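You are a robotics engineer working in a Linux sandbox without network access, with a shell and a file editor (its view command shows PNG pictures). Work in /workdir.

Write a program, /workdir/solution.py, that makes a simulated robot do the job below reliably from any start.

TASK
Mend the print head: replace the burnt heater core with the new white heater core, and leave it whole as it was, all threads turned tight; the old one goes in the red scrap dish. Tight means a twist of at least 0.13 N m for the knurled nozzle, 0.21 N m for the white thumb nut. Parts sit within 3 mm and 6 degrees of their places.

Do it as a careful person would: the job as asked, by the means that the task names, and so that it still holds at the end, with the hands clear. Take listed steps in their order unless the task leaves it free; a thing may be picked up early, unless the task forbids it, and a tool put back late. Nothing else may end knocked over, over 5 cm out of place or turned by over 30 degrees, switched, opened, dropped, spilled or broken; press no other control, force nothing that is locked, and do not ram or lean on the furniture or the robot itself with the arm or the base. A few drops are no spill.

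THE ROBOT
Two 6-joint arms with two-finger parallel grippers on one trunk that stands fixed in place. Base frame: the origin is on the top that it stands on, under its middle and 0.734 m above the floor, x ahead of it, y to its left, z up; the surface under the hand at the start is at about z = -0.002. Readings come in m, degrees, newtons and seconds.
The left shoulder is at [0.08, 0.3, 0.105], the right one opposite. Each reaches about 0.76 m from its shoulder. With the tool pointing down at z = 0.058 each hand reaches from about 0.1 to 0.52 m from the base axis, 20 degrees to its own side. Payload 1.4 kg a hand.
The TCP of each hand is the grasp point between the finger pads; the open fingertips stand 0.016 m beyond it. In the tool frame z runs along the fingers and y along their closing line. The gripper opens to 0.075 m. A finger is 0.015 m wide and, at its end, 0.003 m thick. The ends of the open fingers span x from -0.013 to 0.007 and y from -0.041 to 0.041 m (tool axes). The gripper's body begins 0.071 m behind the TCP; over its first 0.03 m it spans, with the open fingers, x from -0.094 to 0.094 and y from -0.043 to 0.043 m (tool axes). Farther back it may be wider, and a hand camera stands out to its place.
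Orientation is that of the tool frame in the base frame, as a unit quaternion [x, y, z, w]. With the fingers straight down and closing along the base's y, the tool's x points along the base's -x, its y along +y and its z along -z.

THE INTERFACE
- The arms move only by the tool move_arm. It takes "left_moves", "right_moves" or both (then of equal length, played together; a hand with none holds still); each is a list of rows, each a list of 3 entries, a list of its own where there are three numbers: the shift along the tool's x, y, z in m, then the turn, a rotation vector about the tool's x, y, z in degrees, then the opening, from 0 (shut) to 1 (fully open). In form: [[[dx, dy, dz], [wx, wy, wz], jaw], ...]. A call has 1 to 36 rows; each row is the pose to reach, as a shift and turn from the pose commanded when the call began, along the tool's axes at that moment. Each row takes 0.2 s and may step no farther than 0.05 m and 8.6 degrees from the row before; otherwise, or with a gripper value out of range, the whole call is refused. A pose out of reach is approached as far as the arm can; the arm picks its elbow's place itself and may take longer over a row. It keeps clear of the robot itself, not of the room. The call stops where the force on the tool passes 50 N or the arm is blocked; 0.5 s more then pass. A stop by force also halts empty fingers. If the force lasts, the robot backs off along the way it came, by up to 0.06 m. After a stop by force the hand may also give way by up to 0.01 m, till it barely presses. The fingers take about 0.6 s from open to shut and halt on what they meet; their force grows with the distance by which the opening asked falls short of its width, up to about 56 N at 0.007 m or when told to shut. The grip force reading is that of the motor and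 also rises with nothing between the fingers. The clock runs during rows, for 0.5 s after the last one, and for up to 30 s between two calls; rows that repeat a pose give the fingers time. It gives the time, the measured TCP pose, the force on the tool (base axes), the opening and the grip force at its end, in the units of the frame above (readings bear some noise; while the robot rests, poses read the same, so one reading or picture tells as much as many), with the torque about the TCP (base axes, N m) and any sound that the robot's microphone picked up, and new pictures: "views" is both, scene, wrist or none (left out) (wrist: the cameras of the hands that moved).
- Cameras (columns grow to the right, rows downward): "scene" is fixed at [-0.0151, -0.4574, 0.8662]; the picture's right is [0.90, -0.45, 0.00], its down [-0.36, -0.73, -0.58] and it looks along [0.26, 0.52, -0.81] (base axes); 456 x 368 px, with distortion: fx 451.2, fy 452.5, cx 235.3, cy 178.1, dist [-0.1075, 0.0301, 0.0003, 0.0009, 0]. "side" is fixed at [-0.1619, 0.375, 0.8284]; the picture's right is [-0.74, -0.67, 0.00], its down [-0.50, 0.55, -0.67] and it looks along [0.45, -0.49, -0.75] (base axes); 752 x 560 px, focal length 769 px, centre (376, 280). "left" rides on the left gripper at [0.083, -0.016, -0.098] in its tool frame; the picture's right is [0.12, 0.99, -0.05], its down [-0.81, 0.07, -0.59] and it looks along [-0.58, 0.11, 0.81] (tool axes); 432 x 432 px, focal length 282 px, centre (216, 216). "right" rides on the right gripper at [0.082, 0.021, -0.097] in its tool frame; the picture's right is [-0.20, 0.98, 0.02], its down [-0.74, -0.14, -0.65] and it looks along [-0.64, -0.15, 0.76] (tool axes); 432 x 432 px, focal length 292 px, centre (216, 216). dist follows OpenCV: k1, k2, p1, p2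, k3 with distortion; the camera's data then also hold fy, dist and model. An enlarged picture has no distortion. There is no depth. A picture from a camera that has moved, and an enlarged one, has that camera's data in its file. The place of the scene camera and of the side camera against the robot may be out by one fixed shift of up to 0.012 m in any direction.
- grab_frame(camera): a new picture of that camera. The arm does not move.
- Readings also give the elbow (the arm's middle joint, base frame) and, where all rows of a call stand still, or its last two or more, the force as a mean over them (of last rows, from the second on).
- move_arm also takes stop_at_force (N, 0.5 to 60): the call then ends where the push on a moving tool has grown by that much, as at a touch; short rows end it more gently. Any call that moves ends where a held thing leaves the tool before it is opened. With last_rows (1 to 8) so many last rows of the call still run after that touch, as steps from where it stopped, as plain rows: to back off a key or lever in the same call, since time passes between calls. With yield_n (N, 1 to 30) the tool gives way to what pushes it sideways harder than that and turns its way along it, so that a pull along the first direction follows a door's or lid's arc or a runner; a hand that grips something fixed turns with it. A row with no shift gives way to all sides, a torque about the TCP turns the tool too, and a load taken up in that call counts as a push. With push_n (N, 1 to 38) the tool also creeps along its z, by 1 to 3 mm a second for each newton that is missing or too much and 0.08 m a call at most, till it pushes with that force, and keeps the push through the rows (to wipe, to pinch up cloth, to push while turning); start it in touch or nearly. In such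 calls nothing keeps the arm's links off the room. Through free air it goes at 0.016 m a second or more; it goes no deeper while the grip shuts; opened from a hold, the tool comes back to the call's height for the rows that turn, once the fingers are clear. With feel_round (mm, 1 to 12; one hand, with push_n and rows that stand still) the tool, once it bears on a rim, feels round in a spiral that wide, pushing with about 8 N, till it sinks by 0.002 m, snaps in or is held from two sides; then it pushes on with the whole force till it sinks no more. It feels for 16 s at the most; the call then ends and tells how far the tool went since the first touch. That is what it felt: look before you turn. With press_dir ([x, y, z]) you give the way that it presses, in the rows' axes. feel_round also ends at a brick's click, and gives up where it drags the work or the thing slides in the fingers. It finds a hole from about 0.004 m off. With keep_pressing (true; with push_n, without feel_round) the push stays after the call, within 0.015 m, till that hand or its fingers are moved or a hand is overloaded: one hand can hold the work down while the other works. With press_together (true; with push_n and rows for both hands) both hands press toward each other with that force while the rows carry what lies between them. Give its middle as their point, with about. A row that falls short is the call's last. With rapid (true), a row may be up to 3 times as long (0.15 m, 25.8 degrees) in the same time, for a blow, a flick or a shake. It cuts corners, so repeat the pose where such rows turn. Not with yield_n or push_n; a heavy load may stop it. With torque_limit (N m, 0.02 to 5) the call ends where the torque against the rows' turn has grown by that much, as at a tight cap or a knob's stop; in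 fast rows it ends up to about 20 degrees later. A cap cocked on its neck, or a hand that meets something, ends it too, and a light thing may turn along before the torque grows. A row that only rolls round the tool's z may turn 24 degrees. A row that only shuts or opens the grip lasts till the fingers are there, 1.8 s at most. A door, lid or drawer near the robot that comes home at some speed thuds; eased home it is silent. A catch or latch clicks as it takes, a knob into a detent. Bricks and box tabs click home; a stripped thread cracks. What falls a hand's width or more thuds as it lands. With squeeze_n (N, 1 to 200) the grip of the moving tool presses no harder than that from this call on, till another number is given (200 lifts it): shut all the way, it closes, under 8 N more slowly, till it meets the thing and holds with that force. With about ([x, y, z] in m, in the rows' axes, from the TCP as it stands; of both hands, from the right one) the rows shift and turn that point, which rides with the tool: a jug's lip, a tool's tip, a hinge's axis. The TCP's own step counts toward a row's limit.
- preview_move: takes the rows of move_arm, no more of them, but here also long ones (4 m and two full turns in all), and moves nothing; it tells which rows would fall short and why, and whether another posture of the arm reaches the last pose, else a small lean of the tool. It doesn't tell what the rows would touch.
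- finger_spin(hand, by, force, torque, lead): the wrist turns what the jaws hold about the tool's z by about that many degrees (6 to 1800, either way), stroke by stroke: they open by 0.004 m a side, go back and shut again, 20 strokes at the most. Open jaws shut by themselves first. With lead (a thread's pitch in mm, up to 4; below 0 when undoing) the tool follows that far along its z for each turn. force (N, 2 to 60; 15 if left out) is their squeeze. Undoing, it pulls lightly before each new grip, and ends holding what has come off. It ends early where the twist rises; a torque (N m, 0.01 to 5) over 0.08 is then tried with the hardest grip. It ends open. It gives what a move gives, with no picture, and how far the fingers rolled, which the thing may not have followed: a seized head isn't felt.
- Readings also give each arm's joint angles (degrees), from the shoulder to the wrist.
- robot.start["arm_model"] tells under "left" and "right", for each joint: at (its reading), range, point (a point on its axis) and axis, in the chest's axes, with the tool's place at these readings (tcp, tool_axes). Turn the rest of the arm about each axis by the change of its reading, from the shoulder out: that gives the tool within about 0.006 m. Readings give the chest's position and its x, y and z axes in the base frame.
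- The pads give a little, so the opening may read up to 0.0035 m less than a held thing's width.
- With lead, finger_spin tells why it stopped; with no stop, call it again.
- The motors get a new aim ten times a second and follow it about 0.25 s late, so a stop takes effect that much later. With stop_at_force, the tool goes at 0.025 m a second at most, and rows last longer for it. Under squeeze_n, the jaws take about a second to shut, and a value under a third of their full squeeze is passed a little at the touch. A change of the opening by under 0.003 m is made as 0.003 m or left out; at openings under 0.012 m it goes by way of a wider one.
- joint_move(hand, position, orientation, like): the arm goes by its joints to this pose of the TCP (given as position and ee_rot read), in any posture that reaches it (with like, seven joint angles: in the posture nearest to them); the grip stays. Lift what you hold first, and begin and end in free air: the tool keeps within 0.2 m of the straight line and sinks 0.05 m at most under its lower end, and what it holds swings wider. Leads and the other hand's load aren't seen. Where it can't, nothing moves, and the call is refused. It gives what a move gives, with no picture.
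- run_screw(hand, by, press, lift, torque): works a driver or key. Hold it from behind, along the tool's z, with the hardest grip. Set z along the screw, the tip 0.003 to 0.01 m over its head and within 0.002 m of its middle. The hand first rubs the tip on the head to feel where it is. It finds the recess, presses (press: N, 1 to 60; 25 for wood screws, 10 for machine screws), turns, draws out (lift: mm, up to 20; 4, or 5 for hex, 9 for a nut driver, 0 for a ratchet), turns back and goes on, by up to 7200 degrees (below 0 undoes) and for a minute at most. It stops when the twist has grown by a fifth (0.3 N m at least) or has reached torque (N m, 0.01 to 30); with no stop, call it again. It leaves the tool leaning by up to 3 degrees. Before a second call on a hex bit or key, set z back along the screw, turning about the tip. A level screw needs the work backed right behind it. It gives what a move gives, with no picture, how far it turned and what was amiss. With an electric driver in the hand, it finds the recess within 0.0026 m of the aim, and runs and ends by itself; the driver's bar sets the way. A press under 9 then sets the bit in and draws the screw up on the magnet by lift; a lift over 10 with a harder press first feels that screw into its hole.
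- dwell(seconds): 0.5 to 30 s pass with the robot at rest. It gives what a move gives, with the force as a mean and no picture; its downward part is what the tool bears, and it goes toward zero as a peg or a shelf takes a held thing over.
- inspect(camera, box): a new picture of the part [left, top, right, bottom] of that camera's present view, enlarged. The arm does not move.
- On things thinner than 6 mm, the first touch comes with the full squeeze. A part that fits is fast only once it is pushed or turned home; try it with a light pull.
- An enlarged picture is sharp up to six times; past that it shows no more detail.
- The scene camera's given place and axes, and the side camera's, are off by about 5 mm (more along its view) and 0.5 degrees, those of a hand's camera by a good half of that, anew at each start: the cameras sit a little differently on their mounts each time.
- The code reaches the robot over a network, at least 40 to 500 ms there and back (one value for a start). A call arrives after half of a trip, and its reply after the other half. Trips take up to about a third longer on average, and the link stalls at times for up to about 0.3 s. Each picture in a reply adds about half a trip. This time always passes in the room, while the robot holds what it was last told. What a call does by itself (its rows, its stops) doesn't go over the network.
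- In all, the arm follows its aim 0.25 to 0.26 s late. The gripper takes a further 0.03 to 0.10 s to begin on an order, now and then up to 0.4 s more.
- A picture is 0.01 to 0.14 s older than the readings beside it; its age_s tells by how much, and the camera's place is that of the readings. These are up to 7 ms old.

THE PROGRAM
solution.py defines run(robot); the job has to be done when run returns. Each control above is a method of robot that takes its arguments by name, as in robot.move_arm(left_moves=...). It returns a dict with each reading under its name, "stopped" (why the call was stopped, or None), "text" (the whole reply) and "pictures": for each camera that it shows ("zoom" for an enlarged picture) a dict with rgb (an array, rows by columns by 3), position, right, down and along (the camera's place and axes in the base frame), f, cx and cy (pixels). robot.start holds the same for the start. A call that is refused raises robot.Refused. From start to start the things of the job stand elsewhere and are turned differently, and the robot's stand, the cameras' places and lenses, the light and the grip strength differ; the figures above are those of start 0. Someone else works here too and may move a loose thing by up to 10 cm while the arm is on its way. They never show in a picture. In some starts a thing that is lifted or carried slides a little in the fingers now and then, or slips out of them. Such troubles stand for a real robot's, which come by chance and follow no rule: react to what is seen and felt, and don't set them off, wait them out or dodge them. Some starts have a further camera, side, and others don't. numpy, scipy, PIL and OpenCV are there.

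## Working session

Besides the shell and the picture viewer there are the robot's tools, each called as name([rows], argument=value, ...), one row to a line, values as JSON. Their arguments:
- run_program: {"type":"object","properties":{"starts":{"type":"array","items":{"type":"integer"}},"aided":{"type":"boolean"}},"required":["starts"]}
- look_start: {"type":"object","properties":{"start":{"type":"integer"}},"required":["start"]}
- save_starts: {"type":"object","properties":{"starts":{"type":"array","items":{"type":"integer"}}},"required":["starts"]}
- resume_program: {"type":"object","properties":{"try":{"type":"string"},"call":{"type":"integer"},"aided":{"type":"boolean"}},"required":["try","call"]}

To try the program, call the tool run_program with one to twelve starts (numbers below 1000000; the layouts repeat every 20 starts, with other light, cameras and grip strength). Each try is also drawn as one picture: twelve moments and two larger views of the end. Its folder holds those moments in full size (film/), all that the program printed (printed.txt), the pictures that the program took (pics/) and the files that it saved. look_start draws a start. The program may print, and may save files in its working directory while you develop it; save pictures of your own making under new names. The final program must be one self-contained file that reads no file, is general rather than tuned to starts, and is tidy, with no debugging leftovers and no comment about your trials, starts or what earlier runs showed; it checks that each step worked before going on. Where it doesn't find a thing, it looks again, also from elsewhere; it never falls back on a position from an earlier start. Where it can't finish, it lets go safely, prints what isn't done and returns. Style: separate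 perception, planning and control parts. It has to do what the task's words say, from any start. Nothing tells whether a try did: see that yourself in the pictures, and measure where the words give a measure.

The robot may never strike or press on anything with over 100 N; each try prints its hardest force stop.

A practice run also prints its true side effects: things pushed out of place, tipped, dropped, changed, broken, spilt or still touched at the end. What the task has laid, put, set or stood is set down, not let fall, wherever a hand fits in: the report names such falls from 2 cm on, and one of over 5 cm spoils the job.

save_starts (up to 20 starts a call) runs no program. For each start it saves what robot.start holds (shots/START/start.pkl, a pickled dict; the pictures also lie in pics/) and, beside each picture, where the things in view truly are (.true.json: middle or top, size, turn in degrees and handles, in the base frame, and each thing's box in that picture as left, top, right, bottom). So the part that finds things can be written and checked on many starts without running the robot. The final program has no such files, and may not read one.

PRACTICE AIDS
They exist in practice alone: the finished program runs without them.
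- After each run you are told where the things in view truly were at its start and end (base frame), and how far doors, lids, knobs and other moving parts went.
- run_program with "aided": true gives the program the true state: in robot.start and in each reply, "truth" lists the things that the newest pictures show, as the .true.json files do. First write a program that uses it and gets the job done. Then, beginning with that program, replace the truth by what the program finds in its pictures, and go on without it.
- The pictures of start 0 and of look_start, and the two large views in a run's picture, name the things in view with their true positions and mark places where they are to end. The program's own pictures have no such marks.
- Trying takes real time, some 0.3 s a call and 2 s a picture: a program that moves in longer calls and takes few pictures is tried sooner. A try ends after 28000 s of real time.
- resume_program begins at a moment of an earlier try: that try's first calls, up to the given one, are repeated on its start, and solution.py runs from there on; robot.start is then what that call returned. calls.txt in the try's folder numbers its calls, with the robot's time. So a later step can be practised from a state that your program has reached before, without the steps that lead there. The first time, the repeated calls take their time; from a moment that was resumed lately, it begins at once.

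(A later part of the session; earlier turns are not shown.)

```bash
cd /workdir && cat src/60_worker.py
```

```text
# ======================================================================================
# Control: the skills of the arm that does the work
# ======================================================================================

class Worker:
    LIGHT, FIRM, HARDEST = 12, 40, 200  # squeezes; under the light one the fingers slip on a seated thread

    def __init__(self, eye):
        self.eye, self.arm, self.world = eye, eye.arm, eye.world
        self.plan = Planner(self.arm.chain, self.world)
        self.drags = [0.05]  # the twist that the wrist's own friction shows

    # ---- Looking round

    def study_head(self):
        """Calibrates the camera and the arm from close views all round the head."""
        arm, eye = self.arm, self.eye
        arm.grip(60)
        arm.come_down(self.plan.viewpoint(0, 55))
        mounted, good = eye.calibrate_mount(), 0
        if not eye.study_head(self.world.head, [10, 10, 10, 2, 2, 3, 4], (40, 30, 20, 12, 8, 5, 3, 3), 25):
            raise Trouble('the head is not to be seen from close by')
        for roll in (50, 100, 0, -50, -100):
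            arm.move(self.plan.viewpoint(roll, 25), shake=1.0)
            if mounted < 0.8:
                mounted = max(mounted, eye.calibrate_mount())
            good += eye.study_head(self.world.head, [5, 5, 5, 1.5, 1.5, 1.5, 0.5], (24, 16, 10, 6, 3, 3))
        log('misses', arm.chain.misses.round(1).tolist())  # DEV
        if mounted < 0.45 or good < 3:
            raise Trouble('the hand camera could not be calibrated')

    def survey(self, lost=None):
        """Maps the bench from aloft, and finds the dish and the lost part."""
        arm, eye, world = self.arm, self.eye, self.world
        arm.rise()
        arm.grip(0)
        pictures = []
        for view in self.plan.lookouts():
            arm.look_out(*view)
            pictures.append(eye.shoot_bench())
            if lost and lost not in world.loose:
                eye.search_part(pictures[-1], lost)
        dish = find_dish(pictures, eye.bench, world.level())
        if dish is None:
            raise Trouble('the dish is not to be found')
        world.dish = dish
        self.plan.map = BenchMap(pictures, arm.chain.points[0], world)
        if lost and lost not in world.loose:
            raise Trouble(f'the {lost} is not to be found')

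    # ---- Moving and gripping

    def travel(self, pose, jaw=None):
        """Goes up, over and down to the pose; the fingers go to jaw once they are up."""
        arm, jaw = self.arm, self.arm.jaw if jaw is None else jaw
        if arm.is_aloft():
            arm.come_down(up(max(0.0, self.world.top()[2] + 60 - pose[2, 3])) @ pose)
        poses, jaws, arm.trim = [arm.goal], None, np.zeros(6)
        for corner in self.plan.route(arm.goal, pose, max(jaw, arm.opening)):
            poses += line(poses[-1], corner, 22) + [corner]
            jaws = jaws or [arm.jaw] * len(poses) + [jaw]
        arm.follow(poses, jaws)
        if norm(arm.lag()[:3]) > 12:
            raise Trouble('something is in the way of the hand')
        if self.world.held and not self.feels(self.world.held):
            raise Trouble(f'the {self.world.held} slipped out of the fingers')

    def feels(self, name):
        """Whether the fingers stand as far apart as the part is wide; the cover is soft."""
        width = HANDLING[name].width * self.world.width
        return (0.4 * width if name == 'cover' else width - 3.5) < self.arm.opening < width + 2.5

    def close_on(self, name, squeeze):
        self.arm.grip(0, squeeze_n=squeeze)
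        if not self.feels(name):
            raise Trouble(f'the fingers missed the {name}')

    def carry(self, name, pose):
        """Notes that the part, at this pose, now goes with the hand."""
        world = self.world
        world.seated.pop(name, None)
        world.loose.pop(name, None)
        world.held, world.hold = name, inv(self.arm.pose()) @ pose
        world.hold[1, 3] = 0

    def let_go(self, name, lift):
        self.arm.grip(self.plan.jaw(name))
        self.world.held = None
        self.arm.move(up(lift) @ self.arm.goal, 8)

    def back_off(self):
        """After trouble: keeps hold only of a part that is free, and lifts the hand clear."""
        arm, world = self.arm, self.world
        if not (world.held and self.feels(world.held)):
            world.held = None
            arm.grip(arm.opening + 8)
        arm.relax()
        if world.head is not None:
            arm.move(up(max(0.0, world.top()[2] + 50 - arm.goal[2, 3])) @ arm.goal, 8)

    # ---- On the bench

    def fetch(self, name):
        """Finds the loose part, again and again on the way down, and picks it up."""
        arm, eye, world = self.arm, self.eye, self.world
        if name not in world.loose:
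            self.survey(name)
        tool = self.plan.grasp_on_bench(name)
        grasp = inv(world.loose[name]) @ tool
        self.travel(up(50) @ tool, self.plan.jaw(name))
        for reach, height in ((45, 25), (12, 0), (5, 0), (5, 0)):
            expected = world.loose.pop(name)
            seen = eye.see_loose(name, expected, reach)
            if seen is None:
                raise Trouble(f'the {name} is not where it was')
            world.loose[name] = seen
            if norm(gap(seen, expected)[:3]) > 20:
                raise Trouble(f'the {name} has been moved')
            log('fetch', seen[:3, 3], 'level', world.level(), 'miss', gap(seen @ grasp, arm.pose()))  # DEV
            if norm(gap(seen @ grasp, arm.pose())[:3]) < 1.2:
                break
            arm.settle(up(height) @ seen @ grasp, 1 + height)
        self.close_on(name, HANDLING[name].squeeze)
        self.carry(name, world.loose[name])
        arm.move(up(25) @ arm.goal, 6)
        eye.see_held()

    def set_down(self, tool):
        """Lowers the held part toward the tool pose until it stands, and lets go."""
        arm, world = self.arm, self.world
        name = world.held
        arm.move(up(12) @ tool)
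        free = arm.lag()[2]
        for height in range(4, -20, -4):
            arm.move(up(height) @ tool, 3)
            if arm.lag()[2] - free > 2.5:
                break
        else:
            raise Trouble(f'nothing bears the {name} where it was to stand')
        log('set down', name, gap(arm.pose(), tool))  # DEV
        if gap(arm.pose(), tool)[2] > 8:
            raise Trouble(f'something lies where the {name} was to stand')
        arm.relax()
        pose = arm.pose() @ world.hold
        world.loose[name] = frame(pose[:3, 3], (0, 0, heading(pose[:3, 0])))
        self.let_go(name, 25)

    def park(self):
        """Stands the held part on a free spot of the bench."""
        world, taken = self.world, []
        for _ in range(4):
            tool = self.plan.setting_down(self.plan.parking_spots(taken))
            taken.append((tool @ world.hold)[:3, 3])
            self.travel(up(110) @ tool)
            if self.eye.spot_shows(bare_wood, taken[-1], 25):
                return self.set_down(tool)
        raise Trouble(f'there is no free spot for the {world.held}')

    def scrap(self):
        """Stands the held part in the dish."""
        world = self.world
        for _ in range(3):
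            away = np.r_[world.dish - world.top()[:2], 0]
            middle = np.r_[world.dish, world.level() + 4]
            tool = self.plan.setting_down([(0, middle), (5, middle + 8 * away / norm(away))], 'dish')
            self.travel(up(110) @ tool)
            if self.eye.spot_shows(red_things, middle, 27):
                return self.set_down(tool)
            self.survey()
        raise Trouble('the dish is not to be found')

    # ---- On the head

    def reach_seated(self, name, grasp):
        """Brings the open fingers round the seated part; grasp is the tool's pose if it sits fully home."""
        self.travel(up(self.plan.lift(name) + 8) @ grasp, self.plan.jaw(name))
        self.eye.locate()
        self.arm.move(up(8) @ grasp, 8)
        self.line_up(name, grasp)

    def line_up(self, name, grasp):
        for _ in range(3):
            tool = up(self.eye.see_seated(name)) @ grasp
            miss = norm(gap(self.arm.pose(), tool)[:3])
            log('line up', name, self.world.seated[name], gap(self.arm.pose(), tool), 'bias', self.arm.bias)  # DEV
            if miss > 1:
                self.arm.settle(tool, 1)
            if miss < 2.5:
                self.arm.goal = tool
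                return
        raise Trouble(f'the fingers do not line up with the {name}')

    def turn(self, name, angle, rise=0.0, press=0.0):
        """Turns the gripped part about its stud, as far as the arm can follow."""
        axis, count, poses = self.world.seat(name), int(abs(angle) / 15.1) + 1, []
        for t in np.arange(1, count + 1) / count:
            pose = up(rise * t) @ axis @ spin(angle * t) @ inv(axis) @ self.arm.goal
            if poses and not self.arm.chain.reaches(pose):
                break
            poses.append(pose)
        self.arm.follow([up(-press) @ pose for pose in poses] + poses[-1:])

    def turn_back(self, name, roll, lean):
        """Lets go of the threaded part, and brings the open fingers round it again at another roll."""
        arm, pose = self.arm, up(self.world.seated[name]) @ self.world.seat(name)
        now = arm.chain.roll(arm.goal)
        arc = [self.plan.pinch_on(name, up(12) @ pose, r, lean)
               for r in np.linspace(now, roll, int(abs(roll - now) / 22) + 2)]
        poses = [arm.goal] * 2 + line(arm.goal, arc[0], 15) + arc[1:] + arc[-1:] * 2
        arm.follow(poses + [up(-6) @ arc[-1], up(-12) @ arc[-1]], [arm.jaw, self.plan.jaw(name)])

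    def comes_free(self):
        """Pulls lightly on the gripped part, and leaves it lifted if it follows."""
        arm, tool, height = self.arm, self.arm.goal, self.arm.pose()[2, 3]
        for pull, least in ((7, 1.0), (15, 6.0)):
            arm.move(up(pull) @ tool, 8)
            log('pull', pull, arm.pose()[2, 3] - height)  # DEV
            if arm.pose()[2, 3] - height < least:
                arm.goal = tool
                return False
        return True

    def unscrew(self, name):
        world, (roll, lean) = self.world, self.plan.stroke(name)
        grasp = self.plan.pinch_on(name, world.seat(name), -roll, lean)
        self.reach_seated(name, grasp)
        first = world.seated[name]
        for _ in range(int(2600 / roll)):
            self.close_on(name, HARDEST if world.seated[name] < first + 0.3 else HANDLING[name].squeeze)
            hold = inv(self.arm.pose()) @ up(world.seated[name]) @ world.seat(name)
            self.turn(name, 2 * roll, THREADS[name].pitch * roll / 180)
            if self.comes_free():
                return self.carry(name, self.arm.pose() @ hold)
            self.turn_back(name, -roll, lean)
            self.drags.append(self.arm.twist())
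            self.line_up(name, grasp)
        raise Trouble(f'the {name} does not come off its thread')

    def pull_off(self, name):
        arm, world = self.arm, self.world
        self.reach_seated(name, self.plan.grasp_on_head(name))
        self.close_on(name, self.FIRM)
        tool, hold = arm.goal, inv(arm.pose()) @ up(world.seated[name]) @ world.seat(name)
        for pull in range(8, 75, 6):
            arm.move(up(pull) @ tool, 4)
            log('pull', pull, gap(arm.pose(), tool), arm.force, arm.opening)  # DEV
            if gap(arm.pose(), tool)[2] > self.plan.lift(name) - 5:
                self.carry(name, arm.pose() @ hold)
                return arm.grip(0, squeeze_n=HANDLING[name].squeeze)
        raise Trouble(f'the {name} does not come off')

    def take_off(self, name):
        (self.unscrew if name in THREADS else self.pull_off)(name)
        if not self.feels(name):
            raise Trouble(f'the {name} slipped out of the fingers')
        self.arm.move(up(12) @ self.arm.goal, 6)
        self.eye.see_held()

    def slide_on(self, tool, start, end):
        """Lowers the held part from start to end above the tool pose, stirring it where it catches."""
        arm = self.arm
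        for height in np.linspace(start - 9, end - 5, int((start - end) / 7) + 2):
            arm.move(up(height) @ tool, 2.5)
            for radius in (1.5, 3, 4.5, None):
                log('slide', height, gap(arm.pose(), tool), arm.force)  # DEV
                if gap(arm.pose(), tool)[2] < max(height + 3.5, end + 1.8):
                    break
                if radius is None:
                    raise Trouble(f'the {self.world.held} does not go on')
                ring = lathe([(radius, height - radius)], sides=8)
                arm.follow([frame(shift) @ tool for shift in ring] + [up(height - radius) @ tool])
        return gap(arm.pose(), tool)[2]

    def put_on(self, name):
        """Puts the held part on its seat, and a threaded one on the start of its thread."""
        arm, eye, world = self.arm, self.eye, self.world
        seat, lift = self.plan.seating(name), self.plan.lift(name)
        self.travel(up(lift + 8) @ seat @ inv(world.hold))
        for _ in range(4):
            eye.locate()
            eye.see_held()
            tool = seat @ inv(world.hold)
            log('hover', gap(arm.pose(), up(lift) @ tool), 'bias', arm.bias)  # DEV
            if norm(gap(arm.pose(), up(lift) @ tool)[:3] * [1, 1, 0.3]) < 0.7:
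                break
            arm.settle(up(lift) @ tool, 0.6)
        height = self.slide_on(tool, lift, THREADS[name].rest if name in THREADS else 0.0)
        arm.goal = up(height) @ tool
        if name in THREADS:
            self.turn(name, -105 - arm.chain.roll(tool), press=4)
        arm.relax()
        self.let_go(name, 0)
        world.seated[name] = height
        eye.see_seated(name)

    def press_home(self, name):
        """Presses on top of the part with the fingertips until it snaps in."""
        arm, world = self.arm, self.world
        grasp = self.plan.grasp_on_head(name)
        tall = np.ptp(world.corners(name, np.eye(4))[:, 2]) - HANDLING[name].tip * world.height
        touch = up(tall + world.seated[name]) @ grasp
        self.travel(up(8) @ touch, 14 * world.width)
        self.eye.locate()
        arm.settle(up(3) @ touch)
        arm.move(touch)
        for force in range(6, 39, 4):
            arm.push(force)
            log('push', force, arm.lag(), arm.force)  # DEV
            if 'snap' in arm.text or norm(arm.lag()[:2]) > 5:
                break
        arm.push(0)
        arm.move(up(10) @ touch)
        arm.grip(self.plan.jaw(name))
        self.eye.see_seated(name)

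    def tighten(self, name, least_roll):
        """Turns the gripped part on by small steps; True once it is tight."""
        arm, wanted, twists = self.arm, THREADS[name].twist, [0.0]
        while arm.chain.roll(arm.goal) > least_roll + 10:
            self.turn(name, -np.clip((wanted - twists[-1]) / 0.02, 2, 8))
            twists.append(arm.twist() - np.median(self.drags))
            log('tighten', arm.chain.roll(arm.goal), twists[-1], arm.torque, arm.lag(), arm.force)  # DEV
            if np.mean(twists[-2:]) > wanted:
                return True
            if len(twists) > 5 and max(twists[-2:]) < 0.06:
                break
        return False

    def screw_down(self, name):
        """Runs the part down with a grip that slips once it is seated, then tightens it."""
        arm, world, (roll, lean) = self.arm, self.world, self.plan.stroke(name)
        grasp = self.plan.pinch_on(name, world.seat(name), roll, lean)
        self.reach_seated(name, grasp)
        lead, heights, snug = THREADS[name].pitch * roll / 180, [np.inf] * 2, False
        for _ in range(int(3000 / roll)):
            heights.append(world.seated[name])
            if snug or heights[-3] - heights[-1] < lead / 2:
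                self.close_on(name, HARDEST)
                if self.tighten(name, -roll):
                    self.let_go(name, 12)
                    return self.eye.see_seated(name)
                heights, snug = [np.inf] * 2, False
            else:
                self.close_on(name, self.LIGHT)
                self.turn(name, -2 * roll, -lead, press=4 * (heights[-1] > THREADS[name].rest - 2))
                snug = arm.twist() - np.median(self.drags) > 0.07
                log('run down', arm.twist(), np.median(self.drags), arm.torque, arm.lag())  # DEV
            self.turn_back(name, roll, lean)
            self.line_up(name, grasp)
        raise Trouble(f'the {name} does not get tight')
```

```bash
cd /workdir && cat src/70_job.py src/25_world.py
```

```text
# ======================================================================================
# The job
# ======================================================================================

class Job:
    """The steps of the repair.  Each goes by what is known to be so, and so can be tried again."""

    def __init__(self, robot):
        self.robot = robot
        self.eyes = [Eye(Arm(robot, side)) for side in ('right', 'left')]
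        self.worker = None

    def steps(self):
        yield 'find the print head', self.find_head, ()
        yield 'study the print head', self.study_head, ()
        yield 'find the dish and the new core', self.survey, ()
        for name in ('nut', 'duct', 'cover', 'nozzle'):
            yield f'take off the {name}', self.remove, (name,)
        yield 'put the old core in the dish', self.scrap, ('old core',)
        for name in ('new core', 'nozzle', 'cover', 'duct', 'nut'):
            yield f'fit the {name}', self.install, (name,)

    def find_head(self):
        """The arms look out over the bench between them, first the one that the pictures of the start
        suggest; the arm that is nearer to the head gets the work."""
        hints = [guess[:3, 3] for data in self.robot.start['pictures'].values()
                 for guess in head_guesses(Picture(data, COLOURS['wood']), World().scale())]
        eyes = sorted(self.eyes, key=lambda eye: sum(map(eye.arm.chain.distance, hints)))
        for eye in eyes:
            eye.arm.rise()
            eye.arm.grip(0)
            eye.arm.look_out(eye.arm.chain.home[0], -10, 0)
        for eye, other in zip(eyes, eyes[::-1]):
            for bearing, wrist in ((eye.arm.chain.home[0], 114), (35, -114), (65, -114), (60, 114), (35, 114)):
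                eye.arm.look_out(bearing, -10, wrist)
                eye.search_head()
                if eye.views and other.arm.chain.distance(eye.world.top()) + 50 < eye.arm.chain.distance(eye.world.top()):
                    break
            else:
                if eye.views:
                    self.worker = Worker(eye)
                    return
            eye.arm.look_out(20, -10, 114)
        raise Trouble('the print head is not to be found')

    def study_head(self):
        self.worker.arm.rise()
        self.worker.study_head()

    def survey(self):
        self.worker.survey('new core')

    def remove(self, name):
        worker, world = self.worker, self.worker.world
        if name in world.seated:
            worker.take_off(name)
        if world.held != name and name not in world.loose:
            worker.fetch(name)
        if world.held == name:
            worker.park()

    def scrap(self, name):
        worker, world = self.worker, self.worker.world
        if name in world.seated:
            worker.take_off(name)
        if world.held != name:
            worker.fetch(name)
        worker.scrap()

    def install(self, name):
        worker, world = self.worker, self.worker.world
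        if name not in world.seated:
            if world.held != name:
                worker.fetch(name)
            worker.put_on(name)
        if name in THREADS:
            worker.screw_down(name)
        elif name == 'cover':
            worker.press_home(name)
        if world.seated[name] > 1.8:
            worker.take_off(name)
            raise Trouble(f'the {name} does not go home')

    def attempt(self, action, arguments):
        for tries_left in range(4, -1, -1):
            try:
                return action(*arguments)
            except (Trouble, self.robot.Refused):
                log('TROUBLE', traceback.format_exc()[-400:])  # DEV
                if not tries_left:
                    raise
                if self.worker:
                    self.worker.back_off()

    def withdraw(self):
        """Sets down what the hand still holds and lifts it clear."""
        if self.worker:
            self.worker.back_off()
            if self.worker.world.held:
                self.worker.park()
            self.worker.arm.rise()


def run(robot):
    job = Job(robot)
    steps = list(job.steps())
    try:
        while steps:
            log('STEP', steps[0][0]); checkpoint(job, str(13 - len(steps)))  # DEV
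            job.attempt(*steps[0][1:])
            del steps[0]
    except (Trouble, robot.Refused) as trouble:
        print(f"Stopped: {trouble}.  Not done: {'; '.join(step[0] for step in steps)}.")
    try:
        job.attempt(job.withdraw, ())
    except (Trouble, robot.Refused) as trouble:
        print(f'The hand could not be cleared: {trouble}.')
# Per part: the width across the grip, the fingertips' height above its foot, the lift that frees
# it from its seat, and the squeeze (N) to carry it with.
Handling = namedtuple('Handling', 'width tip entry squeeze')
HANDLING = {'nut': Handling(21.5, 4.5, 9.5, 30), 'duct': Handling(46, 1.5, 24, 30),
            'cover': Handling(27, 7, 28.5, 4), 'nozzle': Handling(15.5, 2.3, 6.5, 30),
            'old core': Handling(19.8, 3, 18.5, 30), 'new core': Handling(19.8, 3, 18.5, 30)}

# Per threaded part: its pitch, how high above its seat it rests before the thread takes, and the
# twist (N m) to turn it to, which leaves room for the friction in the torque readings.
Thread = namedtuple('Thread', 'pitch rest twist')
THREADS = {'nut': Thread(0.8, 5.5, 0.40), 'nozzle': Thread(1.0, 4.0, 0.29)}


class World:
    """What one arm knows of the work, in the frame of its own calibration."""

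    def __init__(self):
        self.head, self.width, self.height = None, 0.96, 1.0
        self.seated = dict.fromkeys(('old core', 'nozzle', 'cover', 'duct', 'nut'), 0.0)  # height over the seat
        self.loose = {}                    # poses of the parts that lie about
        self.held, self.hold = None, None  # the part in the hand, and its pose in the tool
        self.dish = None                   # the middle of the dish

    def scale(self, taller=0.0):
        return np.diag([self.width, self.width, self.height * (1 + taller / 100), 1])

    def level(self):
        """The height of the bench."""
        return self.head[2, 3] - 1

    def on_head(self, points):
        return apply(self.head @ self.scale(), points)

    def top(self):
        return self.on_head((15, 0, 105))

    def seat(self, name):
        return self.head @ frame(apply(self.scale(), SEATS[name]))

    def corners(self, name, pose):
        return apply(pose @ self.scale(), np.vstack([solid.points for solid in SHAPES[name]]))
```

```bash
cd /workdir && cat src/10_geometry.py src/20_models.py src/21_shapes.py src/38_eye.py
```

```text
"""Replace the heater core of a print head.

Lengths are in mm and angles in degrees; poses are 4 x 4 matrices.  The arm's readings are
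only roughly true, so the hand camera fits solid models of the head, the parts and the fingers
to its pictures, and every fine move is corrected from those fits.
"""
from collections import namedtuple

import cv2
import numpy as np
from scipy.ndimage import distance_transform_edt, gaussian_filter1d
from scipy.optimize import least_squares
from scipy.spatial import ConvexHull
from scipy.spatial.transform import Rotation


class Trouble(Exception):
    """A step could not be done."""


# ======================================================================================
# Geometry
# ======================================================================================

inv = np.linalg.inv
norm = np.linalg.norm


def frame(shift=(0, 0, 0), turn=(0, 0, 0)):
    pose = np.eye(4)
    pose[:3, :3] = cv2.Rodrigues(np.radians(np.array(turn, float)))[0]
    pose[:3, 3] = shift
    return pose


def up(height):
    return frame((0, 0, height))


def spin(angle):
    return frame(turn=(0, 0, angle))


def nudge(pose, x):
    """The pose shifted by x[:3] and turned by x[3:6] about its own origin, in the outer axes."""
    moved = frame(turn=x[3:6]) @ pose
    moved[:3, 3] = pose[:3, 3] + x[:3]
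    return moved


def gap(a, b):
    """The nudge that takes pose b to pose a."""
    turn = Rotation.from_matrix(a[:3, :3] @ b[:3, :3].T).as_rotvec(degrees=True)
    return np.r_[a[:3, 3] - b[:3, 3], turn]


def apply(pose, points):
    return np.asarray(points) @ pose[:3, :3].T + pose[:3, 3]


def heading(vector):
    return np.degrees(np.arctan2(vector[1], vector[0]))


def tilt(pose):
    return np.degrees(np.arccos(np.clip(pose[2, 2], -1, 1)))


def wrap(angle):
    return (angle + 180) % 360 - 180


def line(start, end, pace):
    """Poses from start (left out) to end, at most pace apart."""
    step = gap(end, start)
    count = int(max(norm(step[:3]) / pace, norm(step[3:]) / 7)) + 1
    return [nudge(start, step * (i + 1) / count) for i in range(count)]


def square_grid(centre, half, cell):
    steps = np.arange(-half, half + cell / 2, cell)
    return np.asarray(centre)[:2] + np.dstack(np.meshgrid(steps, steps, indexing='ij'))


def pinch(point, yaw, lean=0.0):
    """The tool pose with the fingertips at the point, the camera looking along the heading yaw
    and the fingers pointing lean degrees that way from straight down."""
    return frame(point, (0, 0, yaw)) @ frame(turn=(0, 180 - lean, 0)) @ frame((1, 0, -16))


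# ======================================================================================
# Models: convex solids of one colour each.  The head and its parts are given at unit size;
# their width and height factors are measured at each start.
# ======================================================================================

COLOURS = dict(orange=(150, 55, 25), teal=(35, 125, 100), blue=(30, 60, 140), black=(38, 38, 40),
               white=(185, 180, 175), steel=(130, 128, 125), grey=(95, 92, 90), dark=(22, 22, 22),
               brass=(125, 88, 20), copper=(150, 80, 30), burnt=(55, 40, 32),
               finger=(55, 52, 50), wood=(125, 105, 65))


class Solid:
    """The convex hull of some points; weight tells how much its outline is trusted."""

    def __init__(self, colour, points, weight=1.0):
        self.colour, self.points, self.weight = colour, np.array(points, float), weight
        self._planes = None

    @property
    def planes(self):
        if self._planes is None:
            self._planes = np.unique(np.round(ConvexHull(self.points).equations, 6), axis=0)
        return self._planes


def lathe(profile, centre=(0, 0), sides=48):
    a = np.arange(sides) * 2 * np.pi / sides
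    return np.vstack([np.c_[centre[0] + r * np.cos(a), centre[1] + r * np.sin(a), np.full(sides, z)]
                      for r, z in profile])


def rod(radius, bottom, top, centre=(0, 0), sides=48):
    return lathe([(radius, bottom), (radius, top)], centre, sides)


def disc(radius, height):
    return rod(radius, height - 0.02, height + 0.02)


def block(xs, ys, zs, bevel):
    t = np.radians([0, 30, 60, 90])
    corner = np.array([[np.cos(a) * np.cos(b), np.sin(a) * np.cos(b), np.sin(b)]
                       for a in t for b in t[:3]] + [[0, 0, 1]])
    return np.vstack([np.array([x, y, z]) + bevel * (corner - 1) * [i, j, k]
                      for x, i in zip(xs, (-1, 1)) for y, j in zip(ys, (-1, 1))
                      for z, k in zip(zs, (-1, 1))])


def head_solids():
    """The bare head: origin on the bench under the heater stud, x toward the nut's stud."""
    return [
        Solid('orange', block((«px0:-39.9», «px1:59.6»), («py0:-33.9», «py1:61.9»), (0, «pz:12.9»), «pr:2.0»)),
        Solid('orange', block((«tx0:-61.8», -38), («ty0:2.4», «ty1:25.7»), (0, «tz:3.25»), 0.3)),
        Solid('orange', block((58, «tx1:81.5»), («ty0», «ty1»), (0, «tz»), 0.3)),
        Solid('steel', rod(«sr:4.3», «tz», «sz:6.4», («sx0:-52.2», «sy:14.2»), 24), 0.5),
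        Solid('steel', rod(«sr», «tz», «sz», («sx1:71.8», «sy»), 24), 0.5),
        Solid('teal', block((«bx0:-26.0», «bx1:51.9»), («by0:-24.0», «by1:24.1»), («pz», «bz:45.2»), «br:3.1»)),
        Solid('teal', block((«ox0:31.3», «ox1:49.1»), («oy0:-9.9», «oy1:23.1»), (42, «oz:80.3»), «obv:2.0»)),
        Solid('steel', block((«mx0:-20.6», «mx1:20.4»), («my0:24.1», «my1:30.0»), («pz», «mz:53.8»), 2.1), 0.3),
        Solid('dark', block((«mx2:-19.9», «mx3:19.7»), («my1», «my2:46.2»), («pz», «mz2:53.1»), 2.1), 0.3),
        Solid('steel', block((«mx0», «mx1»), («my2», «my3:52.9»), («pz», «mz»), 2.1), 0.3),
        Solid('dark', block((«fx0:-20.0», -10.9), (-12.3, 12.3), («bz», «fz:67.0»), 1), 0.1),
        Solid('steel', rod(«hr:10.6», «bz», 74), 0.2),
        Solid('steel', rod(«hd:12.35», 74, «hz:75.7»), 0.3),
        Solid('steel', lathe([(«ur:3.0», «hz»), («ur», «uz:94.0» - 1), (2, «uz»)], sides=24), 0.5),
        Solid('steel', lathe([(«vr:2.5», «oz»), («vr», «vz:99.9» - 1), (1.5, «vz»)], («vx:40.15», 0), 24), 0.5),
        Solid('steel', lathe([(«wr:2.0», «oz»), («wr», «wz:88.2» - 1), (1, «wz»)], («vx», «wy:16.0»), 24), 0.3)]


def duct_solids():
    solids = []
    for i in range(24):
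        a = np.radians(15 * (i + np.array([0, 0.5, 1])))
        rim = [(«dr:22.95», t) for t in a] + [(«dri:14.4», t) for t in a[::2]]
        solids.append(Solid('black', [[r * np.cos(t), r * np.sin(t), z]
                                      for r, t in rim for z in (0, «dz:10.2»)]))
    arm = [[x, y, z] for x in (17, 40) for y in (-«da:8.9», «da») for z in (0, «dz»)]
    ear = np.vstack([rod(«dw:8.5», 0, «dz», (40, y), 32) for y in (0, 16)])
    return solids + [Solid('black', arm), Solid('black', ear)]


def core_solids(colour, bush):
    return [Solid(colour, rod(«kr:9.93», 0, «kz:11.8»)), Solid(bush, disc(«kb:6.5», «kz»))]


def finger_solids(side):
    """One finger in the tool frame, with its pad at y = 0."""
    tip = [[«g1:5.84», 0, «g2:15.45»], [«g3:6.14», 1.5, 15.95], [«g3», «g4:2.97», 15.65], [«g5:-4.79», 0, «g6:15.34»], [«g5», 3, «g6»]]
    knee = [[«g7:6.39», «g8:0.3», «g9:-11.6»], [«g7», «g10:7.71», «g9»], [«g11:-20.4», «g12:0.3», «g13:-1.7»], [«g11», 3, «g13»]]
    heel = [[«g14:-47.0», «g15:2.3», «g16:-30.7»], [«g14», 3, -55], [«g14», 15, -55]]
    back = [[«g17:6.4», «g18:20.66», «g19:-42.5»], [«g17», 3, -55], [«g17», «g20:25.6», -55]]
    mirror = np.array([1, side, 1])
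    return [Solid('finger', mirror * (tip + knee)),
            Solid('finger', mirror * (knee + heel + back), 0.5),
            Solid('finger', mirror * (heel + [[-80, 3, -38], [-80, 3, -55]]), 0),
            Solid('finger', mirror * block((-47, 6), (2, 27), (-70, -55), 0), 0),
            Solid('finger', mirror * block((-90, -8), (-40, 25), (-70, -56), 0), 0)]


HEAD = head_solids()
FINGERS = {'finger -y': -1, 'finger +y': 1}
SHAPES = {
    'head': HEAD,
    **{name: finger_solids(side) for name, side in FINGERS.items()},
    'nut': [Solid('white', rod(«nr:10.75», «nz0:4.7», «nz1:12.8»), 0.5), Solid('white', rod(«nb:7.0», 0, «nz0»), 0.3),
            Solid('grey', disc(«ng:5.5», «nz1»), 0.5)],
    'duct': duct_solids(),
    'cover': [Solid('blue', rod(«cr:13.52», 0, «cz:24.8»)), Solid('blue', rod(«cf:16.0», 0, «cfz:3.3»)),
              Solid('dark', disc(«ch:4.75», «cz»), 0.3)],
    'nozzle': [Solid('brass', rod(«zr:7.88», 0, «zz:8.0»)), Solid('brass', lathe([(«zc:6.2», «zz»), (0.7, «zt:15.5»)]))],
    'old core': core_solids('burnt', 'burnt'),
    'new core': core_solids('white', 'copper')}
SEATS = {'nut': (40, 0, «seat_nut:90.6»), 'duct': (0, 0, «oz»), 'cover': (0, 0, «seat_cover:75.7»),
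         'nozzle': (0, 0, «seat_nozzle:87.7»), 'old core': (0, 0, «hz»), 'new core': (0, 0, «hz»)}
SHAPES['sketch of the head'] = HEAD[:3] + HEAD[5:7] + HEAD[8:9] + [
    Solid(colour, points + SEATS[name]) for name, colour, points in (
        ('duct', 'black', rod(23, 0, 10, sides=12)), ('cover', 'blue', rod(14, 0, 25, sides=12)),
        ('nut', 'white', rod(11, 4, 13, sides=12)))]


class Eye:
    """The hand camera of one arm; it keeps that arm's World up to date."""

    PIVOT = frame((15, 0, 60))

    def __init__(self, arm):
        self.arm, self.world = arm, World()
        self.wood = COLOURS['wood']
        self.wide = Picture(arm.robot.start['pictures'][arm.side], self.wood)
        self.mount = inv(arm.read) @ self.wide.pose
        self.views, self.wood_samples = [], []
        self.bench = square_grid(arm.chain.points[0], 640, 2.5).astype(np.float32)

    def shoot(self, points=None, margin=8.0):
        """A picture, enlarged about the points if they are given."""
        arm, wide = self.arm, self.wide
        camera = arm.pose() @ self.mount
        if points is None:
            data = arm.robot.grab_frame(camera=arm.side)['pictures'][arm.side]
        else:
            local = apply(inv(camera), np.atleast_2d(points))
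            pixels = wide.project(local)
            half = np.ptp(pixels, axis=0).max() / 2 + margin * wide.f / max(local[:, 2].min(), 10)
            half = int(np.clip(half, wide.size[0] / 12, wide.size.min() / 2))
            middle = np.clip((pixels.min(0) + pixels.max(0)) / 2, half, wide.size - half).astype(int)
            box = np.r_[middle - half, middle + half].tolist()
            data = arm.robot.inspect(camera=arm.side, box=box)['pictures']['zoom']
        picture = Picture(data, self.wood)
        picture.pose = camera
        picture.clear = ~picture.silhouette(solids_at(self.hand(self.mount)), 5)
        return picture

    def hand(self, mount):
        """The fingers and what they hold, as poses in the camera."""
        world = self.world
        poses = {name: inv(mount) @ frame((0, side * self.arm.opening / 2, 0)) for name, side in FINGERS.items()}
        if world.held:
            poses[world.held] = inv(mount) @ world.hold @ world.scale()
        return poses

    def scene(self, picture, head, taller=0.0):
        """The head at this pose, the parts on it and the hand, as poses in the camera."""
        head = inv(picture.pose) @ head @ self.world.scale(taller)
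        parts = {name: head @ frame(SEATS[name]) @ up(rise / self.world.height)
                 for name, rise in self.world.seated.items()}
        return {'head': head, **parts, **self.hand(self.mount)}

    def calibrate_mount(self):
        """Finds how the camera sits on the hand from the fingers' outlines; gives the share that was met."""
        tips = apply(self.arm.pose(), [(0, 35, 16), (0, -35, 16), (0, 0, -20)])
        for points, spread, reaches in ((None, 2.5, (20, 14, 10, 6, 3, 3)), (tips, 0.5, (6, 3, 3))):
            x, share = fit(self.shoot(points), lambda x: self.hand(nudge(self.mount, x)), list(FINGERS),
                           [spread] * 3 + [spread / 14] * 3, reaches)
            log('mount', x, share)  # DEV
            if share < 0.4:
                break
            self.mount = nudge(self.mount, x)
        return share

    def see_head(self, head, spread, reaches, margin=8.0):
        """Fits the head near the given pose: the picture, the pose, its added height in % and the fit's share."""
        box = [(x, y, z) for x in (-30, 55) for y in (-28, 30) for z in (10, 100)]
        picture = self.shoot(apply(head @ self.world.scale(), box), margin)

        def placed(x):
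            return nudge(head @ self.PIVOT, x) @ inv(self.PIVOT)

        x, share = fit(picture, lambda x: self.scene(picture, placed(x), x[6]),
                       ['head', *(name for name in self.world.seated if name not in THREADS)], spread, reaches)
        log('head', share, x)  # DEV
        return picture, placed(x), x[6], share

    def study_head(self, head, spread, reaches, margin=8.0):
        """Takes a view of the head into the calibration, if the head is there."""
        world = self.world
        picture, head, taller, share = self.see_head(head, spread, reaches, margin)
        if share < 0.55:
            return False
        local = inv(picture.pose) @ head
        local[:3, 3] /= world.width
        self.views.append((self.arm.q.copy(), local))
        shape = world.height * (1 + taller / 100) / world.width
        world.head, world.width = calibrate(self.arm.chain, self.views, self.mount, self.PIVOT)
        world.height = shape * world.width
        self.arm.forget_bias()
        log('cal', self.arm.chain.offset, self.arm.chain.sag, world.width * 100, world.height * 100, world.head[:3, 3])  # DEV
        return True

    def search_head(self):
        """Looks for the head in a wide picture, and learns the wood's colour from around it."""
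        picture = self.shoot()
        taller = 8 / (1 + 2 * len(self.views))
        for guess in head_guesses(picture, self.world.scale())[:2]:
            if self.study_head(guess, [20, 20, 25, 3, 3, 12, taller], (40, 28, 20, 12, 8, 5, 3, 3), 35):
                pixels = picture.pixels(apply(guess, lathe([(85, 0), (105, 0)], (10, 0))))
                u, v = pixels[picture.holds(pixels)].astype(int).T
                self.wood_samples.extend(picture.rgb[v, u][picture.clear[v, u]])
                self.wood = np.median(self.wood_samples, axis=0)
                return

    def locate(self):
        """Finds the tool's true pose from the head's outlines; gives the picture."""
        for spread, reaches in ((3, (16, 10, 6, 3, 3)), (8, (36, 24, 16, 10, 6, 3, 3))):
            picture, seen, _, share = self.see_head(self.world.head, [spread] * 3 + [spread / 4] * 3 + [0.01], reaches)
            if share > 0.5:
                picture.pose = self.world.head @ inv(seen) @ picture.pose
                self.arm.correct(picture.pose @ inv(self.mount))
                return picture
        raise Trouble('the head is not to be seen where it was')

    def fit_part(self, picture, name, pose, spread, reaches, axes=np.eye(4)):
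        """Refines a part's pose; spread tells how far it may shift and turn in the given axes.
        Gives the pose and how sure it is, from 0 to 1, that the part is there."""
        others, view, scale = self.scene(picture, self.world.head), inv(picture.pose), self.world.scale()

        def placed(x):
            return nudge(pose, np.r_[axes[:3, :3] @ x[:3], axes[:3, :3] @ x[3:]])

        def poses(x):
            return {**others, name: view @ placed(x) @ scale}

        x, share = fit(picture, poses, [name], spread, reaches)
        alike = resemblance(picture, poses(x), name)
        log('fit', name, share, alike, x)  # DEV
        return placed(x), np.sqrt(share * max(alike, 0))

    def see_loose(self, name, pose, reach):
        """The pose of a part that stands within reach of the given pose, or None."""
        picture = self.shoot(self.world.corners(name, pose), reach + 8)
        local = inv(picture.pose) @ pose @ self.world.scale()
        edges = outline(picture, solids_at({name: local}), [name])
        if edges is None:
            return None
        if reach > 10:
            shift, _ = slide(picture, edges, reach * picture.f / local[2, 3])
            pose = frame(picture.on_level(picture.pixels(pose[:3, 3]) + shift, pose[2, 3]) - pose[:3, 3]) @ pose
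        pose, sure = self.fit_part(picture, name, pose, [4, 4, 2, 0.01, 0.01, 8 if name == 'duct' else 0.01],
                                   (20, 12, 8, 4, 3))
        return pose if sure > 0.55 else None

    def search_part(self, picture, name):
        """Looks closer at the spots of a wide picture that might be the part."""
        world = self.world
        for place in part_guesses(picture, name, self.bench, world.level())[:3]:
            log('guess', place)  # DEV
            pose = self.see_loose(name, frame((*place, world.level())), 25)
            if pose is not None:
                world.loose[name] = pose
                return

    def see_held(self):
        """Finds how the part sits in the fingers."""
        world, tool = self.world, self.arm.pose()
        picture = self.shoot(world.corners(world.held, tool @ world.hold), 14)
        pose, sure = self.fit_part(picture, world.held, tool @ world.hold,
                                   [1.5, 0.3, 0.6, 0.3, 2, 2 if world.held == 'duct' else 0.01], (20, 12, 8, 4, 3), tool)
        if sure < 0.4:
            raise Trouble(f'the {world.held} does not sit well in the fingers')
        world.hold = inv(tool) @ pose

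    def see_seated(self, name):
        """Looks at the head and measures how high above its seat the part sits."""
        world, picture = self.world, self.locate()
        seat = world.seat(name)
        pose, sure = self.fit_part(picture, name, up(world.seated[name]) @ seat,
                                   [0.1, 0.1, 3, 0.2, 0.2, 0.2], (10, 6, 4, 3))
        if sure < 0.35:
            raise Trouble(f'the {name} is not to be seen on the head')
        world.seated[name] = pose[2, 3] - seat[2, 3]
        return world.seated[name]

    def shoot_bench(self):
        """A wide picture in which the head, being known, counts as not seen."""
        picture = self.shoot()
        picture.clear &= ~picture.silhouette(solids_at(self.scene(picture, self.world.head)), 2)
        return picture

    def spot_shows(self, mask_of, spot, radius):
        """Whether a new picture shows the kind of surface that mask_of picks all round the spot."""
        picture, grid = self.shoot(), square_grid(spot, radius, 2)
        seen = (picture.from_above(picture.clear, grid, spot[2]) > 0.9) & (norm(grid - spot[:2], axis=2) < radius)
        log('spot', seen.mean(), picture.from_above(mask_of(picture), grid, spot[2])[seen].mean())  # DEV
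        return seen.mean() < 0.1 or picture.from_above(mask_of(picture), grid, spot[2])[seen].mean() > 0.85
```

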